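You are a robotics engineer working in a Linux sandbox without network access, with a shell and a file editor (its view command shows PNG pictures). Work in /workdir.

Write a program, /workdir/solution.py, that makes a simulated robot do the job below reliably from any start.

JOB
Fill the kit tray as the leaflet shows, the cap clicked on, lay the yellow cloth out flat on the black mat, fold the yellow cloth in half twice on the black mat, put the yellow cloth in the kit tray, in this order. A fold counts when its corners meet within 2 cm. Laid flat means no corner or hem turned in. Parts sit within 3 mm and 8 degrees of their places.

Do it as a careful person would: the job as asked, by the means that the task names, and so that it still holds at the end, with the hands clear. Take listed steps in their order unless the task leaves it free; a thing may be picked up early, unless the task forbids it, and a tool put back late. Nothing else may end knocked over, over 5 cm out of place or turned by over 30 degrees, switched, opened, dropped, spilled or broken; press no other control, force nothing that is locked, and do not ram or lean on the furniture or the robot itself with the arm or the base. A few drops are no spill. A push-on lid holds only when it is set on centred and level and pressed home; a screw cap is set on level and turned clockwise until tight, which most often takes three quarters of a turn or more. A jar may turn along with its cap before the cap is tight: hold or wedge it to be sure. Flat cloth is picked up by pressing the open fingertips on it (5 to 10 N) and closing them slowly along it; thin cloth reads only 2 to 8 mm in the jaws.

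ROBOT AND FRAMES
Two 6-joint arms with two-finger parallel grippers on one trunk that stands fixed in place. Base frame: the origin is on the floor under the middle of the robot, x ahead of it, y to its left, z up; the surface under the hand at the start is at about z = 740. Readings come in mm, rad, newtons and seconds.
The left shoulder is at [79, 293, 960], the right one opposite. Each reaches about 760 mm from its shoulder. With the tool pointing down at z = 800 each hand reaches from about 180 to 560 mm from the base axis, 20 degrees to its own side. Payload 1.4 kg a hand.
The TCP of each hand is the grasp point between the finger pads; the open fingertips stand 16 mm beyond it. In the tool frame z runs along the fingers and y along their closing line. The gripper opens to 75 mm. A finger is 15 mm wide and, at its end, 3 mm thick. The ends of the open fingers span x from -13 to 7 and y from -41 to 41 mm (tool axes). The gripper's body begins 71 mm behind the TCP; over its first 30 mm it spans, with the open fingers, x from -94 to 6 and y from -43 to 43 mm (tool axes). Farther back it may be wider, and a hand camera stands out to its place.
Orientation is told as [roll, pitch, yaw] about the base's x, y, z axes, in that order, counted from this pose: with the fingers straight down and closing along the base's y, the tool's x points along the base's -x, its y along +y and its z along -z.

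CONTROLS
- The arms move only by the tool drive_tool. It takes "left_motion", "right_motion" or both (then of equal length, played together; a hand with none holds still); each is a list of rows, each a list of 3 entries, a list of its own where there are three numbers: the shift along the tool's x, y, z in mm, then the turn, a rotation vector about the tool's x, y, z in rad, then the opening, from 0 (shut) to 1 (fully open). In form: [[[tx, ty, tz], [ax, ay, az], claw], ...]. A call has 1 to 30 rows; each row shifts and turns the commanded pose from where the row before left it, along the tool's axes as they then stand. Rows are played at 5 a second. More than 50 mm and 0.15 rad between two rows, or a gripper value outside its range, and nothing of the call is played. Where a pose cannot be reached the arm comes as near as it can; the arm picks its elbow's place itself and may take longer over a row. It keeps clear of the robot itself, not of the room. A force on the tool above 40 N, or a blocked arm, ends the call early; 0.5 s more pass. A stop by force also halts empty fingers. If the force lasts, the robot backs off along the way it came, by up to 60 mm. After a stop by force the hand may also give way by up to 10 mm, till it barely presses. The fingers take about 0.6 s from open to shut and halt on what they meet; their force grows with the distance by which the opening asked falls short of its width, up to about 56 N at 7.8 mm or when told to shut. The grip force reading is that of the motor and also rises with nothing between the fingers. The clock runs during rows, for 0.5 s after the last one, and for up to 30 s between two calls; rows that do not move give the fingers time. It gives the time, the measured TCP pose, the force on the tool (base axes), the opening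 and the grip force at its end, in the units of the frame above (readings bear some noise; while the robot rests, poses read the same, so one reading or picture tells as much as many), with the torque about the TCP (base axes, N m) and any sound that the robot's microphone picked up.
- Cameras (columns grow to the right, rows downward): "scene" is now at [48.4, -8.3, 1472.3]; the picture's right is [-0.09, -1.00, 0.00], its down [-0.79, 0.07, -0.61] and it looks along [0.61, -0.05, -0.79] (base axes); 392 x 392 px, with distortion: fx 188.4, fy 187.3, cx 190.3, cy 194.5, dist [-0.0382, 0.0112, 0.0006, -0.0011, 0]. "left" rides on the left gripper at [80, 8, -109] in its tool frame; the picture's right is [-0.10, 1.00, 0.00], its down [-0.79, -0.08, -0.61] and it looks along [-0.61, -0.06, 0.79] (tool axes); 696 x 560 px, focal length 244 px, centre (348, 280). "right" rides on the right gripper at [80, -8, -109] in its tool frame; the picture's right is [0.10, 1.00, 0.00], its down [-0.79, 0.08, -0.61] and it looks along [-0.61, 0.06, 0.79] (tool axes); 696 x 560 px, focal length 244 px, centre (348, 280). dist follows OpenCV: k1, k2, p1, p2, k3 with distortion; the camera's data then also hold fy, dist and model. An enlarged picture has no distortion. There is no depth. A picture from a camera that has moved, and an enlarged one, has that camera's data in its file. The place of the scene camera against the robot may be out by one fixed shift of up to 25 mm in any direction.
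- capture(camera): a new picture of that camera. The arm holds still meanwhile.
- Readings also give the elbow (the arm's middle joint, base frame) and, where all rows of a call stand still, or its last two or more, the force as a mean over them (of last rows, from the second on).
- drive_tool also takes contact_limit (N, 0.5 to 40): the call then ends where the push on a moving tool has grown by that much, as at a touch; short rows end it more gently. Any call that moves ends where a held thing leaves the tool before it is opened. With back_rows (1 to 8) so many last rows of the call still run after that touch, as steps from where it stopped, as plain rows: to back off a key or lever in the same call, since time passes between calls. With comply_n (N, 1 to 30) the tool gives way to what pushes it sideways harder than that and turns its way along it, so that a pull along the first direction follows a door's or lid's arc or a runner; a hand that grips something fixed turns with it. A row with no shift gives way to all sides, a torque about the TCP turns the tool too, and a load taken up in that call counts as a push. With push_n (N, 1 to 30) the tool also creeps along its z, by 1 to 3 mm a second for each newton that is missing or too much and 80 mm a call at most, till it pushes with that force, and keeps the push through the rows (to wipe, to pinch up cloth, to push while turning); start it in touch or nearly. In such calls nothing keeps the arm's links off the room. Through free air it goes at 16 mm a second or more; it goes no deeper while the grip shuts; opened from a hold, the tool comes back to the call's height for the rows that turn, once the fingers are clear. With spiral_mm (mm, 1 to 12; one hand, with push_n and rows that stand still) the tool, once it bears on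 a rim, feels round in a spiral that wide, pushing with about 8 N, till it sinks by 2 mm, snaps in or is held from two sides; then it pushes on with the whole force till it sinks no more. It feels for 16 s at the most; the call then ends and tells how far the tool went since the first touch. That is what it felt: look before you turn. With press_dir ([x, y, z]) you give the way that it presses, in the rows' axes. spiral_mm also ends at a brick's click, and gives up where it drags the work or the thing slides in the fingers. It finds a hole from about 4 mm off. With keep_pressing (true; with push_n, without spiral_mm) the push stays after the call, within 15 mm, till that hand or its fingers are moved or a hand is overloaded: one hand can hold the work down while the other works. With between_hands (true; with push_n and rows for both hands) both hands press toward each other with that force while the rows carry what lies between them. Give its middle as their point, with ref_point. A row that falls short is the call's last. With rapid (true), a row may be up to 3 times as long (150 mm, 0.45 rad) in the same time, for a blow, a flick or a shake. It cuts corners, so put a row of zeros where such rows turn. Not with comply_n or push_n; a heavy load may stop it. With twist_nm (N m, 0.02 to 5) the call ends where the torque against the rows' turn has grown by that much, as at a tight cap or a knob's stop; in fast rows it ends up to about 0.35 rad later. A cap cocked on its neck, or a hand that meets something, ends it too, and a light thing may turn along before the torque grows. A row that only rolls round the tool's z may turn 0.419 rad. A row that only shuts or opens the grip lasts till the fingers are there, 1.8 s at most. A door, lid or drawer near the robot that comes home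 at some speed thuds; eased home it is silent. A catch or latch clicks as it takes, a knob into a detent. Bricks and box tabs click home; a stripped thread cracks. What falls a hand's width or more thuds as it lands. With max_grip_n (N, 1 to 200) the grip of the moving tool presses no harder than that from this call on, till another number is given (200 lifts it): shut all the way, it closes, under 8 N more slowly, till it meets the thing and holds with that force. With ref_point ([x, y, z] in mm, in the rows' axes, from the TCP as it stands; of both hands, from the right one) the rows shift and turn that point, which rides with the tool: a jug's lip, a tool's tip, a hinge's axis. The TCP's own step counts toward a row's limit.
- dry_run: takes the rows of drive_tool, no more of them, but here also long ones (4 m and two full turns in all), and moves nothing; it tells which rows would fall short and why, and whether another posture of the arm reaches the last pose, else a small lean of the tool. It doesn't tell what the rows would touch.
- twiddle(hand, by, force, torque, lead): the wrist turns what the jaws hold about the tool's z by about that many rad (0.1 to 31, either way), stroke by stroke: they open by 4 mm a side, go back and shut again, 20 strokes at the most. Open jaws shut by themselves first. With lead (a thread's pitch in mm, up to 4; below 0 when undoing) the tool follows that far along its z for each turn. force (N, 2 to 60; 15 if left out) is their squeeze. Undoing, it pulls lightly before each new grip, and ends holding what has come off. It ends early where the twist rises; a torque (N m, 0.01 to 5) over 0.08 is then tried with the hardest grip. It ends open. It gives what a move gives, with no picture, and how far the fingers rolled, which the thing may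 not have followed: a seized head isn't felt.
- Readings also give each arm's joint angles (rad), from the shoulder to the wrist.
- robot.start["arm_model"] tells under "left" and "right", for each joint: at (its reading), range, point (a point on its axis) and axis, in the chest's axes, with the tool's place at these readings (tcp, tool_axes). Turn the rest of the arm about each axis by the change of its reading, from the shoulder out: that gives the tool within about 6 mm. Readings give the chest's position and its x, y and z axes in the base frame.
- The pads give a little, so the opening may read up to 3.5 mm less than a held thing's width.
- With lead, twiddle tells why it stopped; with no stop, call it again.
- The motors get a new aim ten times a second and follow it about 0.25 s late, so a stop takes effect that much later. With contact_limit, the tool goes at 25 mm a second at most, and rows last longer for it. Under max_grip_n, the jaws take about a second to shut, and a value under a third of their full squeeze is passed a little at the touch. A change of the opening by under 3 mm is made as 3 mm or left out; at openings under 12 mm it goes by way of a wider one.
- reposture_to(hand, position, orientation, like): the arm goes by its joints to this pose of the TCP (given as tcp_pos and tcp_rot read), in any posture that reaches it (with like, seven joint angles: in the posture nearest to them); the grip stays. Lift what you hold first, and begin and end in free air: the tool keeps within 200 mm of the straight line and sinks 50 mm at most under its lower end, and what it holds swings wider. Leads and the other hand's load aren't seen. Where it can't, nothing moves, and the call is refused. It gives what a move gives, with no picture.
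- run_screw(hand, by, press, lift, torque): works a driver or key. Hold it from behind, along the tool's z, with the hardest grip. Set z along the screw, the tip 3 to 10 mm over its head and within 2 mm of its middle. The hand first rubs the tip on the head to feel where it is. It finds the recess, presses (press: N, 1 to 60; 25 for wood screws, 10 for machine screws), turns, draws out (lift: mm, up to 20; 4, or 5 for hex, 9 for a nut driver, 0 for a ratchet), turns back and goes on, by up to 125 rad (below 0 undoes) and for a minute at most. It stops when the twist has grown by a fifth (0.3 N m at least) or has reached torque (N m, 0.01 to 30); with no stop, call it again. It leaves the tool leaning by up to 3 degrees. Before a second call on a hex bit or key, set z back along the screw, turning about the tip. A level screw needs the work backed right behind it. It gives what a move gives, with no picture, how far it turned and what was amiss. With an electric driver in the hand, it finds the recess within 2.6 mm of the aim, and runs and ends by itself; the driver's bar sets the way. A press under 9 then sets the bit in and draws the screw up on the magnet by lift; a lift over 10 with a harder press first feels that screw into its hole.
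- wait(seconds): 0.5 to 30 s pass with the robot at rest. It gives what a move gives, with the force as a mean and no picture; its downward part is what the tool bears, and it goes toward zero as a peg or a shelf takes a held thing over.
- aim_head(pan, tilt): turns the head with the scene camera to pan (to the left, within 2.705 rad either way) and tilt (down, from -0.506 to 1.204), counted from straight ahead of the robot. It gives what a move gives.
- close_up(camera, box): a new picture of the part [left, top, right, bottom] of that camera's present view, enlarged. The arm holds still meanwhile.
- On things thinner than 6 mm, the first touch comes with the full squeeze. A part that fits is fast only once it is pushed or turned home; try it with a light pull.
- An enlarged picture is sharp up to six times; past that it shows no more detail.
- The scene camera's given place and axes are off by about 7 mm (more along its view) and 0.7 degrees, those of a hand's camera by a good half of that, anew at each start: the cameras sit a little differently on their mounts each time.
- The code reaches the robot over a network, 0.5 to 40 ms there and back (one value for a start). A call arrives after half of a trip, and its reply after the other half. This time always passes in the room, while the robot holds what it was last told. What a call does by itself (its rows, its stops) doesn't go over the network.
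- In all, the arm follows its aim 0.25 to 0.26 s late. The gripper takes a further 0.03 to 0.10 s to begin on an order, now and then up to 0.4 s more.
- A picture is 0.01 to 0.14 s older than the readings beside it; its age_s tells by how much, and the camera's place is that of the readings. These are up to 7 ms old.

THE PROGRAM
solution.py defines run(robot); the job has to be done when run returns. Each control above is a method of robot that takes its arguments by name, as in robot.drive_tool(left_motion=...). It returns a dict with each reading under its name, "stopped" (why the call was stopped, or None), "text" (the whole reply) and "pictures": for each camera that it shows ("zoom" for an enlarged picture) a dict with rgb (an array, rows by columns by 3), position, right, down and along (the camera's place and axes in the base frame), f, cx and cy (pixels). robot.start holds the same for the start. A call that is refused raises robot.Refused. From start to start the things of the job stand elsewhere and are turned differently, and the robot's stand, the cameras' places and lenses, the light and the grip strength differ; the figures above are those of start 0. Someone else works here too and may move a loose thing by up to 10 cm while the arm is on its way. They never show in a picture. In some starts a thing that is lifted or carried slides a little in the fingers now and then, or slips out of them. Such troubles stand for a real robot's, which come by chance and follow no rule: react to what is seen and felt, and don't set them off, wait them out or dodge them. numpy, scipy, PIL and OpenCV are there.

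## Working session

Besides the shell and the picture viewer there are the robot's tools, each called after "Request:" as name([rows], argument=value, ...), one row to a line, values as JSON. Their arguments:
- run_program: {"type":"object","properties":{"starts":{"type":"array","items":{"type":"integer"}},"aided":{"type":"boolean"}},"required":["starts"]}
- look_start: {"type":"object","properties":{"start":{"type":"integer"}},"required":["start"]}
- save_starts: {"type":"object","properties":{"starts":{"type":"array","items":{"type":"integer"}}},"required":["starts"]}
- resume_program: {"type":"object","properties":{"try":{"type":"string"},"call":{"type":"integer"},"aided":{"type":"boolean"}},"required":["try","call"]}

Start 0 reads:
clock: 0.0
left_tcp_pos: [350.2, 181.9, 966.5]
left_tcp_rot: [-0.007, -0.002, 0.0]
left_contact_force: [0.2, 0.3, 1.3]
left_moment: [-0.03, 0.0, 0.01]
left_finger_gap: 75.0
left_finger_force: 0.1
left_joint angles: [0.337, 0.312, 0.0, 1.515, 1.309, 1.566, 0.337]
left_elbow: [155.0, 265.9, 1211.2]
right_tcp_pos: [309.2, -125.1, 966.9]
right_tcp_rot: [0.016, -0.005, 0.001]
right_contact_force: [0.6, -0.2, -0.1]
right_moment: [-0.02, -0.02, 0.02]
right_finger_gap: 75.0
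right_finger_force: 0.0
right_joint angles: [0.532, 0.253, 0.0, 1.588, 1.286, 1.56, 0.532]
right_elbow: [133.9, -256.0, 1216.1]
chest position: [0.1, 0.1, 959.9]
chest axes: [[1.0, 0.0, 0.0], [0.0, 1.0, 0.0], [0.0, 0.0, 1.0]]
head pan, tilt: [-0.087, 0.918]
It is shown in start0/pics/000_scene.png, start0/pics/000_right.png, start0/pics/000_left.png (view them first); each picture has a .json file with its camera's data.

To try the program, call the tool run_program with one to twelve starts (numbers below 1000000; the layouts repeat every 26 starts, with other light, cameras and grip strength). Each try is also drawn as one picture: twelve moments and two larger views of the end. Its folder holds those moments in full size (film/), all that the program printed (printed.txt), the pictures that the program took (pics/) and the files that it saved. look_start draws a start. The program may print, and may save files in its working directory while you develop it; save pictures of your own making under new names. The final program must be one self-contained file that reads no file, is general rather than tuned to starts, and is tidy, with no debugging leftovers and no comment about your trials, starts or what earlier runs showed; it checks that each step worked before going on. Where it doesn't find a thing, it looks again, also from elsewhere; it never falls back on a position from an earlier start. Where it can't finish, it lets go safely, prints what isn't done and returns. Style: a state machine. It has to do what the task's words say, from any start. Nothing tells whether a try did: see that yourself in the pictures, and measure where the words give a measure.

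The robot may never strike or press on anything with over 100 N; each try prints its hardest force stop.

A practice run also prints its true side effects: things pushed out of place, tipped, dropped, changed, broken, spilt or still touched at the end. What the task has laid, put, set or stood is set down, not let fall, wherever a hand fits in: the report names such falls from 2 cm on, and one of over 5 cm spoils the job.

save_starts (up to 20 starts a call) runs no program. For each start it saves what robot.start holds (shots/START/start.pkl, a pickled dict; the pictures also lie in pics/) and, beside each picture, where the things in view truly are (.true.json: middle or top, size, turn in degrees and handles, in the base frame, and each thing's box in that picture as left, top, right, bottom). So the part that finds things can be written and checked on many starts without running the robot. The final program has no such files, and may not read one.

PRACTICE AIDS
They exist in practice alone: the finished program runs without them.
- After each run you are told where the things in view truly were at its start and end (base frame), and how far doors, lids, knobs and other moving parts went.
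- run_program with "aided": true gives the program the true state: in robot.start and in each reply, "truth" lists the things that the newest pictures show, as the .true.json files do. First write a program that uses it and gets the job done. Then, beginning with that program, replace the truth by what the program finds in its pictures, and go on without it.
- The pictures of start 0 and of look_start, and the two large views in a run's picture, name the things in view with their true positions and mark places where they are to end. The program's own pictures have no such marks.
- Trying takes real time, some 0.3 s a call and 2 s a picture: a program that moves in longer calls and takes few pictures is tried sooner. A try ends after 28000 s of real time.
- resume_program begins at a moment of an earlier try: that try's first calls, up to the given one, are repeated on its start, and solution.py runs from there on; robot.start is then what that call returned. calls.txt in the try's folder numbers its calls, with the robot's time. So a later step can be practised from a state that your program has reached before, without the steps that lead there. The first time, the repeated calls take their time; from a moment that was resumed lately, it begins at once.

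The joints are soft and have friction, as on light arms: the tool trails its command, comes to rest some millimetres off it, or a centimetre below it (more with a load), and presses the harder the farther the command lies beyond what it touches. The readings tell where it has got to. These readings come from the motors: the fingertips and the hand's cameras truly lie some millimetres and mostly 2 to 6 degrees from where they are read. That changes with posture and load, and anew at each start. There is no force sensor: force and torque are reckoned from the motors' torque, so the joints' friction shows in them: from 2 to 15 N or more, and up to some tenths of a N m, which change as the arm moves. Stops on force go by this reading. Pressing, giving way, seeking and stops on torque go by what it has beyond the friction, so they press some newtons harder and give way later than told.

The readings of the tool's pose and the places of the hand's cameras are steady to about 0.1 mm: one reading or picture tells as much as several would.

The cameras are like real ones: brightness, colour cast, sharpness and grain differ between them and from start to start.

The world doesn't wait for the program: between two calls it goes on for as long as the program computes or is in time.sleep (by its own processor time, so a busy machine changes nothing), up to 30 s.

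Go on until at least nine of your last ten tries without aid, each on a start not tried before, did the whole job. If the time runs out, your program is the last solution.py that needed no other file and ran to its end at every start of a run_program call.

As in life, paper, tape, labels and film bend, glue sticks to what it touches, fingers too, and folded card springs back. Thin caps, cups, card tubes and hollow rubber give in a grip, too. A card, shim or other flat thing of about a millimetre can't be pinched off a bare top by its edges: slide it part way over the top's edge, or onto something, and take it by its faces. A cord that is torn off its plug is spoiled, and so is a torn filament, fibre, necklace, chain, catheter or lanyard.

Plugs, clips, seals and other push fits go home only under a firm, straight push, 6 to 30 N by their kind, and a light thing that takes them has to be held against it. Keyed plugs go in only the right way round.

```bash
cd /workdir; ls -laR . | head -50; cat start0/pics/*.json; nproc; free -g; python3 -c "import numpy, scipy, cv2, PIL; print(numpy.__version__, scipy.__version__, cv2.__version__, PIL.__version__)"; python3 --version; pip list 2>/dev/null
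```

```text
.:
total 16
drwxr-xr-x  4 agent agent 4096 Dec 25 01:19 .
drwxr-xr-x 22 root  root  4096 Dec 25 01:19 ..
drwxr-xr-x  2 agent agent 4096 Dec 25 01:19 pics
drwxr-xr-x  3 agent agent 4096 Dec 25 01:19 start0

./pics:
total 8
drwxr-xr-x 2 agent agent 4096 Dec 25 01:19 .
drwxr-xr-x 4 agent agent 4096 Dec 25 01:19 ..

./start0:
total 12
drwxr-xr-x 3 agent agent 4096 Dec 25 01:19 .
drwxr-xr-x 4 agent agent 4096 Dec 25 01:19 ..
drwxr-xr-x 2 agent agent 4096 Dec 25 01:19 pics

./start0/pics:
total 1260
drwxr-xr-x 2 agent agent   4096 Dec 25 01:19 .
drwxr-xr-x 3 agent agent   4096 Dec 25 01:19 ..
-rw-r--r-- 1 agent agent    198 Jan  1  1970 000_left.json
-rw-r--r-- 1 agent agent 598828 Jan  1  1970 000_left.png
-rw-r--r-- 1 agent agent    197 Jan  1  1970 000_right.json
-rw-r--r-- 1 agent agent 453052 Jan  1  1970 000_right.png
-rw-r--r-- 1 agent agent    274 Jan  1  1970 000_scene.json
-rw-r--r-- 1 agent agent 209762 Jan  1  1970 000_scene.png
{"position": [270.1, 190.7, 1074.5], "right": [0.0987, 0.9951, -0.0062], "down": [0.7853, -0.0741, 0.6147], "along": [0.6112, -0.0655, -0.7888], "f": 243.9, "cx": 348.0, "cy": 280.0, "age_s": 0.036}{"position": [228.6, -134.7, 1076.0], "right": [-0.0979, 0.9951, 0.0151], "down": [0.7829, 0.0676, 0.6185], "along": [0.6144, 0.0724, -0.7856], "f": 243.9, "cx": 348.0, "cy": 280.0, "age_s": 0.033}{"position": [48.4, -8.3, 1472.3], "right": [-0.0876, -0.9962, 0.0], "down": [-0.7913, 0.0696, -0.6075], "along": [0.6052, -0.0532, -0.7943], "f": 188.4, "cx": 190.3, "cy": 194.5, "fy": 187.3, "dist": [-0.0382, 0.0112, 0.0006, -0.0011, 0], "model": "radial", "age_s": 0.033}2
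               total        used        free      shared  buff/cache   available
Mem:               3           0           3           0           0           3
Swap:              0           0           0
2.3.5 1.16.1 4.12.0 12.3.0
Python 3.13.15
```

View /workdir/start0/pics/000_scene.png

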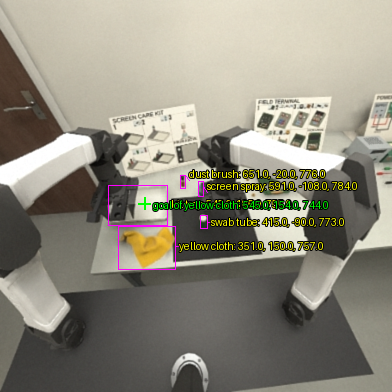

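View /workdir/start0/pics/000_right.png

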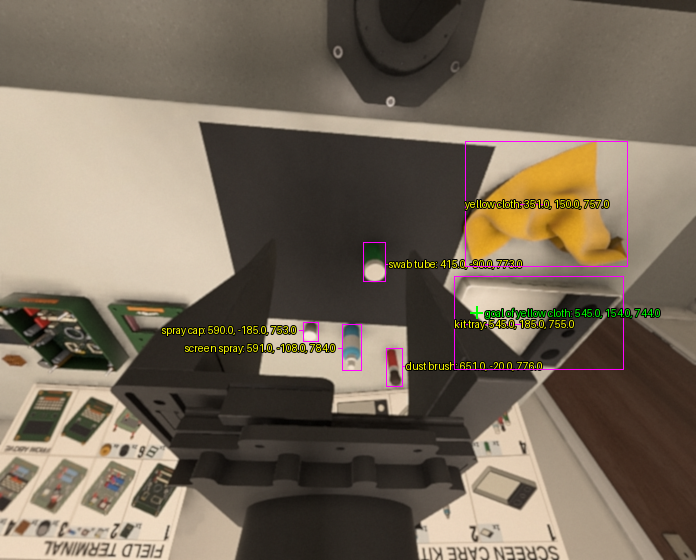

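View /workdir/start0/pics/000_left.png

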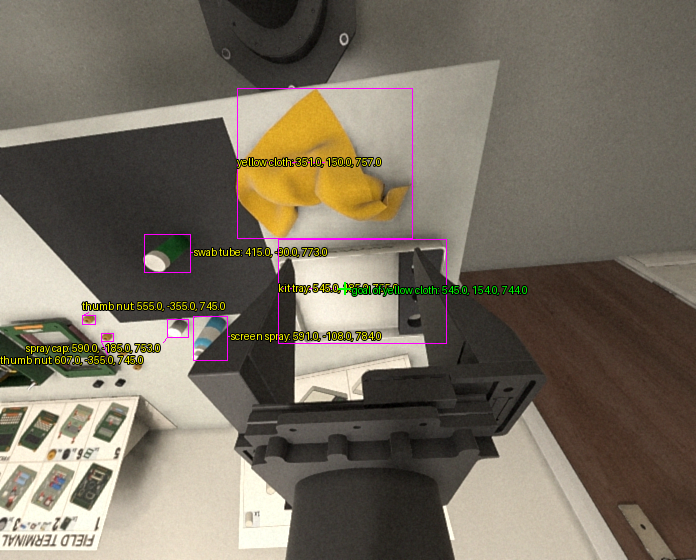

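Request:
save_starts(starts=[0,1,2,3,4,5,6,7,8,9,10,11,12])

```text
shots/0: start.pkl, pics/000_scene.true.json, pics/000_right.true.json, pics/000_left.true.json
shots/1: start.pkl, pics/000_scene.true.json, pics/000_right.true.json, pics/000_left.true.json
shots/2: start.pkl, pics/000_scene.true.json, pics/000_right.true.json, pics/000_left.true.json
shots/3: start.pkl, pics/000_scene.true.json, pics/000_right.true.json, pics/000_left.true.json
shots/4: start.pkl, pics/000_scene.true.json, pics/000_right.true.json, pics/000_left.true.json
shots/5: start.pkl, pics/000_scene.true.json, pics/000_right.true.json, pics/000_left.true.json
shots/6: start.pkl, pics/000_scene.true.json, pics/000_right.true.json, pics/000_left.true.json
shots/7: start.pkl, pics/000_scene.true.json, pics/000_right.true.json, pics/000_left.true.json
shots/8: start.pkl, pics/000_scene.true.json, pics/000_right.true.json, pics/000_left.true.json
shots/9: start.pkl, pics/000_scene.true.json, pics/000_right.true.json, pics/000_left.true.json
shots/10: start.pkl, pics/000_scene.true.json, pics/000_right.true.json, pics/000_left.true.json
shots/11: start.pkl, pics/000_scene.true.json, pics/000_right.true.json, pics/000_left.true.json
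shots/12: start.pkl, pics/000_scene.true.json, pics/000_right.true.json, pics/000_left.true.json
```

Request:
look_start(start=1)

```text
clock: 0.0
left_tcp_pos: [241.4, 307.4, 965.2]
left_tcp_rot: [-0.009, 0.012, -0.009]
left_contact_force: [0.5, -0.5, 0.4]
left_moment: [0.01, 0.01, 0.01]
left_finger_gap: 75.0
left_finger_force: 0.0
left_joint angles: [-0.037, -0.164, 0.0, 2.037, 1.281, 1.564, -0.045]
left_elbow: [36.9, 299.2, 1219.8]
right_tcp_pos: [316.0, -348.6, 962.2]
right_tcp_rot: [-0.009, 0.004, -0.004]
right_contact_force: [0.3, 0.7, 0.5]
right_moment: [0.01, 0.02, 0.03]
right_finger_gap: 75.0
right_finger_force: 0.0
right_joint angles: [-0.155, 0.126, 0.0, 1.763, 1.255, 1.58, -0.152]
right_elbow: [112.1, -308.0, 1222.0]
chest position: [-0.1, 0.2, 960.1]
chest axes: [[1.0, 0.0, 0.0], [0.0, 1.0, 0.0], [0.0, 0.0, 1.0]]
head pan, tilt: [0.361, 1.084]
pictures: runs/002_start1/pics/000_scene.png, runs/002_start1/pics/000_right.png, runs/002_start1/pics/000_left.png
```

```bash
cd /workdir; cat shots/0/pics/000_scene.true.json; echo; cat shots/0/pics/000_right.true.json; echo; python3 -c "
import pickle
d=pickle.load(open('shots/0/start.pkl','rb'))
for k,v in d.items():
    if k=='pictures':
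        for c,p in v.items(): print(c,{a:(b.shape if hasattr(b,'shape') and a=='rgb' else b) for a,b in p.items()})
    else: print(k,v)
"
```

```text
{"time_s": 0.0, "things": [{"name": "screen spray", "centre": [591.0, -108.0, 784.0], "size": [32.0, 32.0, 87.0], "yaw": 45.0, "tilt": 0, "foot_top_z": [740.0, 827.0], "box": [198, 181, 203, 196]}, {"name": "dust brush", "centre": [651.0, -20.0, 776.0], "size": [23.0, 23.0, 72.0], "yaw": -88.0, "tilt": 0, "foot_top_z": [740.0, 812.0], "box": [180, 175, 185, 188]}, {"name": "swab tube", "centre": [415.0, -90.0, 773.0], "size": [27.0, 27.0, 66.0], "yaw": 63.0, "tilt": 0, "foot_top_z": [740.0, 806.0], "box": [200, 215, 207, 228]}, {"name": "spray cap", "centre": [590.0, -185.0, 753.0], "size": [25.0, 25.0, 26.0], "yaw": 167.0, "tilt": 0, "foot_top_z": [740.0, 765.0]}, {"name": "yellow cloth", "centre": [351.0, 150.0, 757.0], "corners": [[253.0, 154.0, 741.0], [363.0, 32.0, 754.0], [425.0, 74.0, 741.0], [366.0, 262.0, 742.0]], "top_z": 802.0, "own_corners": [[366.0, 262.0, 742.0], [384.0, 178.0, 741.0], [425.0, 74.0, 741.0], [253.0, 154.0, 741.0]], "lies_open": 0.32, "box": [118, 226, 175, 269]}, {"name": "black mat", "top": [422.0, -135.0, 740.0], "size": [350.0, 310.0], "yaw": -90.0}, {"name": "kit tray", "top": [545.0, 154.0, 744.0], "size": [178.0, 180.0], "yaw": -90.0}, {"name": "kit tray", "centre": [545.0, 185.0, 755.0], "size": [250.0, 190.0, 30.0], "yaw": -90.0, "tilt": 0, "foot_top_z": [740.0, 770.0], "box": [108, 185, 167, 225]}, {"name": "thumb nut", "centre": [555.0, -355.0, 745.0], "size": [16.0, 16.0, 11.0], "yaw": -90.0, "tilt": 0, "foot_top_z": [740.0, 751.0]}, {"name": "thumb nut", "centre": [607.0, -355.0, 745.0], "size": [16.0, 16.0, 11.0], "yaw": -90.0, "tilt": 0, "foot_top_z": [740.0, 751.0]}]}
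{"time_s": 0.0, "things": [{"name": "screen spray", "centre": [591.0, -108.0, 784.0], "size": [32.0, 32.0, 87.0], "yaw": 45.0, "tilt": 0, "foot_top_z": [740.0, 827.0], "box": [342, 324, 361, 370]}, {"name": "dust brush", "centre": [651.0, -20.0, 776.0], "size": [23.0, 23.0, 72.0], "yaw": -88.0, "tilt": 0, "foot_top_z": [740.0, 812.0], "box": [386, 348, 402, 386]}, {"name": "swab tube", "centre": [415.0, -90.0, 773.0], "size": [27.0, 27.0, 66.0], "yaw": 63.0, "tilt": 0, "foot_top_z": [740.0, 806.0], "box": [363, 242, 385, 281]}, {"name": "spray cap", "centre": [590.0, -185.0, 753.0], "size": [25.0, 25.0, 26.0], "yaw": 167.0, "tilt": 0, "foot_top_z": [740.0, 765.0], "box": [303, 322, 318, 341]}, {"name": "yellow cloth", "centre": [351.0, 150.0, 757.0], "corners": [[253.0, 154.0, 741.0], [363.0, 32.0, 754.0], [425.0, 74.0, 741.0], [366.0, 262.0, 742.0]], "top_z": 802.0, "own_corners": [[366.0, 262.0, 742.0], [384.0, 178.0, 741.0], [425.0, 74.0, 741.0], [253.0, 154.0, 741.0]], "lies_open": 0.32, "box": [465, 141, 627, 266]}, {"name": "black mat", "top": [422.0, -135.0, 740.0], "size": [350.0, 310.0], "yaw": -90.0}, {"name": "kit tray", "top": [545.0, 154.0, 744.0], "size": [178.0, 180.0], "yaw": -90.0}, {"name": "kit tray", "centre": [545.0, 185.0, 755.0], "size": [250.0, 190.0, 30.0], "yaw": -90.0, "tilt": 0, "foot_top_z": [740.0, 770.0], "box": [454, 276, 623, 369]}, {"name": "thumb nut", "centre": [555.0, -355.0, 745.0], "size": [16.0, 16.0, 11.0], "yaw": -90.0, "tilt": 0, "foot_top_z": [740.0, 751.0]}, {"name": "thumb nut", "centre": [607.0, -355.0, 745.0], "size": [16.0, 16.0, 11.0], "yaw": -90.0, "tilt": 0, "foot_top_z": [740.0, 751.0]}]}
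stopped None
text clock: 0.0
left_tcp_pos: [350.2, 181.9, 966.5]
left_tcp_rot: [-0.007, -0.002, 0.0]
left_contact_force: [0.2, 0.3, 1.3]
left_moment: [-0.03, 0.0, 0.01]
left_finger_gap: 75.0
left_finger_force: 0.1
left_joint angles: [0.337, 0.312, 0.0, 1.515, 1.309, 1.566, 0.337]
left_elbow: [155.0, 265.9, 1211.2]
right_tcp_pos: [309.2, -125.1, 966.9]
right_tcp_rot: [0.016, -0.005, 0.001]
right_contact_force: [0.6, -0.2, -0.1]
right_moment: [-0.02, -0.02, 0.02]
right_finger_gap: 75.0
right_finger_force: 0.0
right_joint angles: [0.532, 0.253, 0.0, 1.588, 1.286, 1.56, 0.532]
right_elbow: [133.9, -256.0, 1216.1]
chest position: [0.1, 0.1, 959.9]
chest axes: [[1.0, 0.0, 0.0], [0.0, 1.0, 0.0], [0.0, 0.0, 1.0]]
head pan, tilt: [-0.087, 0.918]
clock 0.0
left_tcp_pos [350.2, 181.9, 966.5]
left_tcp_rot [-0.007, -0.002, 0.0]
left_contact_force [0.2, 0.3, 1.3]
left_moment [-0.03, 0.0, 0.01]
left_finger_gap 75.0
left_finger_force 0.1
left_joint angles [0.337, 0.312, 0.0, 1.515, 1.309, 1.566, 0.337]
left_elbow [155.0, 265.9, 1211.2]
right_tcp_pos [309.2, -125.1, 966.9]
right_tcp_rot [0.016, -0.005, 0.001]
right_contact_force [0.6, -0.2, -0.1]
right_moment [-0.02, -0.02, 0.02]
right_finger_gap 75.0
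right_finger_force 0.0
right_joint angles [0.532, 0.253, 0.0, 1.588, 1.286, 1.56, 0.532]
right_elbow [133.9, -256.0, 1216.1]
chest position [0.1, 0.1, 959.9]
chest axes [[1.0, 0.0, 0.0], [0.0, 1.0, 0.0], [0.0, 0.0, 1.0]]
head pan, tilt [-0.087, 0.918]
scene {'position': array([  48.4,   -8.3, 1472.3]), 'right': array([-0.0876, -0.9962,  0.    ]), 'down': array([-0.7913,  0.0696, -0.6075]), 'along': array([ 0.6052, -0.0532, -0.7943]), 'f': 188.4, 'cx': 190.3, 'cy': 194.5, 'fy': 187.3, 'dist': array([-0.0382,  0.0112,  0.0006, -0.0011,  0.    ]), 'model': 'radial', 'age_s': 0.033, 'rgb': (392, 392, 3)}
right {'position': array([ 228.6, -134.7, 1076. ]), 'right': array([-0.0979,  0.9951,  0.0151]), 'down': array([0.7829, 0.0676, 0.6185]), 'along': array([ 0.6144,  0.0724, -0.7856]), 'f': 243.9, 'cx': 348.0, 'cy': 280.0, 'age_s': 0.033, 'rgb': (560, 696, 3)}
left {'position': array([ 270.1,  190.7, 1074.5]), 'right': array([ 0.0987,  0.9951, -0.0062]), 'down': array([ 0.7853, -0.0741,  0.6147]), 'along': array([ 0.6112, -0.0655, -0.7888]), 'f': 243.9, 'cx': 348.0, 'cy': 280.0, 'age_s': 0.036, 'rgb': (560, 696, 3)}
arm_model {'left': {'at': [0.33755, 0.31259, 0.0, 1.51582, 1.309, 1.56469, 0.33702], 'range': [[-2.58309, 3.01942], [-1.53589, 2.05949], [0.0, 0.0], [0.03491, 3.05433], [-1.53589, 1.53589], [0.03491, 3.10669], [-2.05949, 2.05949]], 'point': [[60.0, 300.0, -40.9], [78.9, 293.4, 0.0], [78.9, 293.4, 0.0], [155.4, 266.5, 251.2], [393.4, 182.9, 246.9], [431.0, 169.8, 173.0], [393.8, 182.6, 137.6]], 'axis': [[0.0, 0.0, -1.0], [0.3312, 0.9436, 0.0], [0.0, 0.0, 0.0], [0.3312, 0.9436, 0.0], [0.3312, 0.9436, 0.0], [0.9436, -0.3312, 0.0043], [-0.002, 0.0071, 1.0]], 'slides': [False, False, False, False, False, False, False], 'tcp': [350.1, 181.7, 6.5], 'tool_axes': [[-1.0, 0.0006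, -0.002], [0.0006, 1.0, -0.0071], [0.002, -0.0071, -1.0]]}, 'right': {'at': [0.53285, 0.2536, 0.0, 1.58895, 1.28631, 1.5605, 0.5318], 'range': [[-2.58309, 3.01942], [-1.53589, 2.05949], [0.0, 0.0], [0.03491, 3.05433], [-1.53589, 1.53589], [0.03491, 3.10669], [-2.05949, 2.05949]], 'point': [[60.0, -300.0, -40.9], [77.2, -289.8, 0.0], [77.2, -289.8, 0.0], [134.3, -256.2, 255.6], [351.4, -128.1, 247.6], [386.3, -107.6, 174.1], [352.5, -127.1, 138.3]], 'axis': [[0.0, 0.0, 1.0], [-0.508, 0.8614, 0.0], [0.0, 0.0, 0.0], [-0.508, 0.8614, 0.0], [-0.508, 0.8614, 0.0], [-0.8613, -0.508, -0.0127], [0.0058, 0.0153, -0.9999]], 'slides': [False, False, False, False, False, False, False], 'tcp': [309.2, -125.1, 7.1], 'tool_axes': [[-1.0, -0.0011, -0.0058], [-0.0012, 0.9999, 0.0153], [0.0058, 0.0153, -0.9999]]}}
```

Request:
save_starts(starts=[13,14,15,16,17,18,19,20,21,22,23,24,25])

```text
shots/13: start.pkl, pics/000_scene.true.json, pics/000_right.true.json, pics/000_left.true.json
shots/14: start.pkl, pics/000_scene.true.json, pics/000_right.true.json, pics/000_left.true.json
shots/15: start.pkl, pics/000_scene.true.json, pics/000_right.true.json, pics/000_left.true.json
shots/16: start.pkl, pics/000_scene.true.json, pics/000_right.true.json, pics/000_left.true.json
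shots/17: start.pkl, pics/000_scene.true.json, pics/000_right.true.json, pics/000_left.true.json
shots/18: start.pkl, pics/000_scene.true.json, pics/000_right.true.json, pics/000_left.true.json
shots/19: start.pkl, pics/000_scene.true.json, pics/000_right.true.json, pics/000_left.true.json
shots/20: start.pkl, pics/000_scene.true.json, pics/000_right.true.json, pics/000_left.true.json
shots/21: start.pkl, pics/000_scene.true.json, pics/000_right.true.json, pics/000_left.true.json
shots/22: start.pkl, pics/000_scene.true.json, pics/000_right.true.json, pics/000_left.true.json
shots/23: start.pkl, pics/000_scene.true.json, pics/000_right.true.json, pics/000_left.true.json
shots/24: start.pkl, pics/000_scene.true.json, pics/000_right.true.json, pics/000_left.true.json
shots/25: start.pkl, pics/000_scene.true.json, pics/000_right.true.json, pics/000_left.true.json
```

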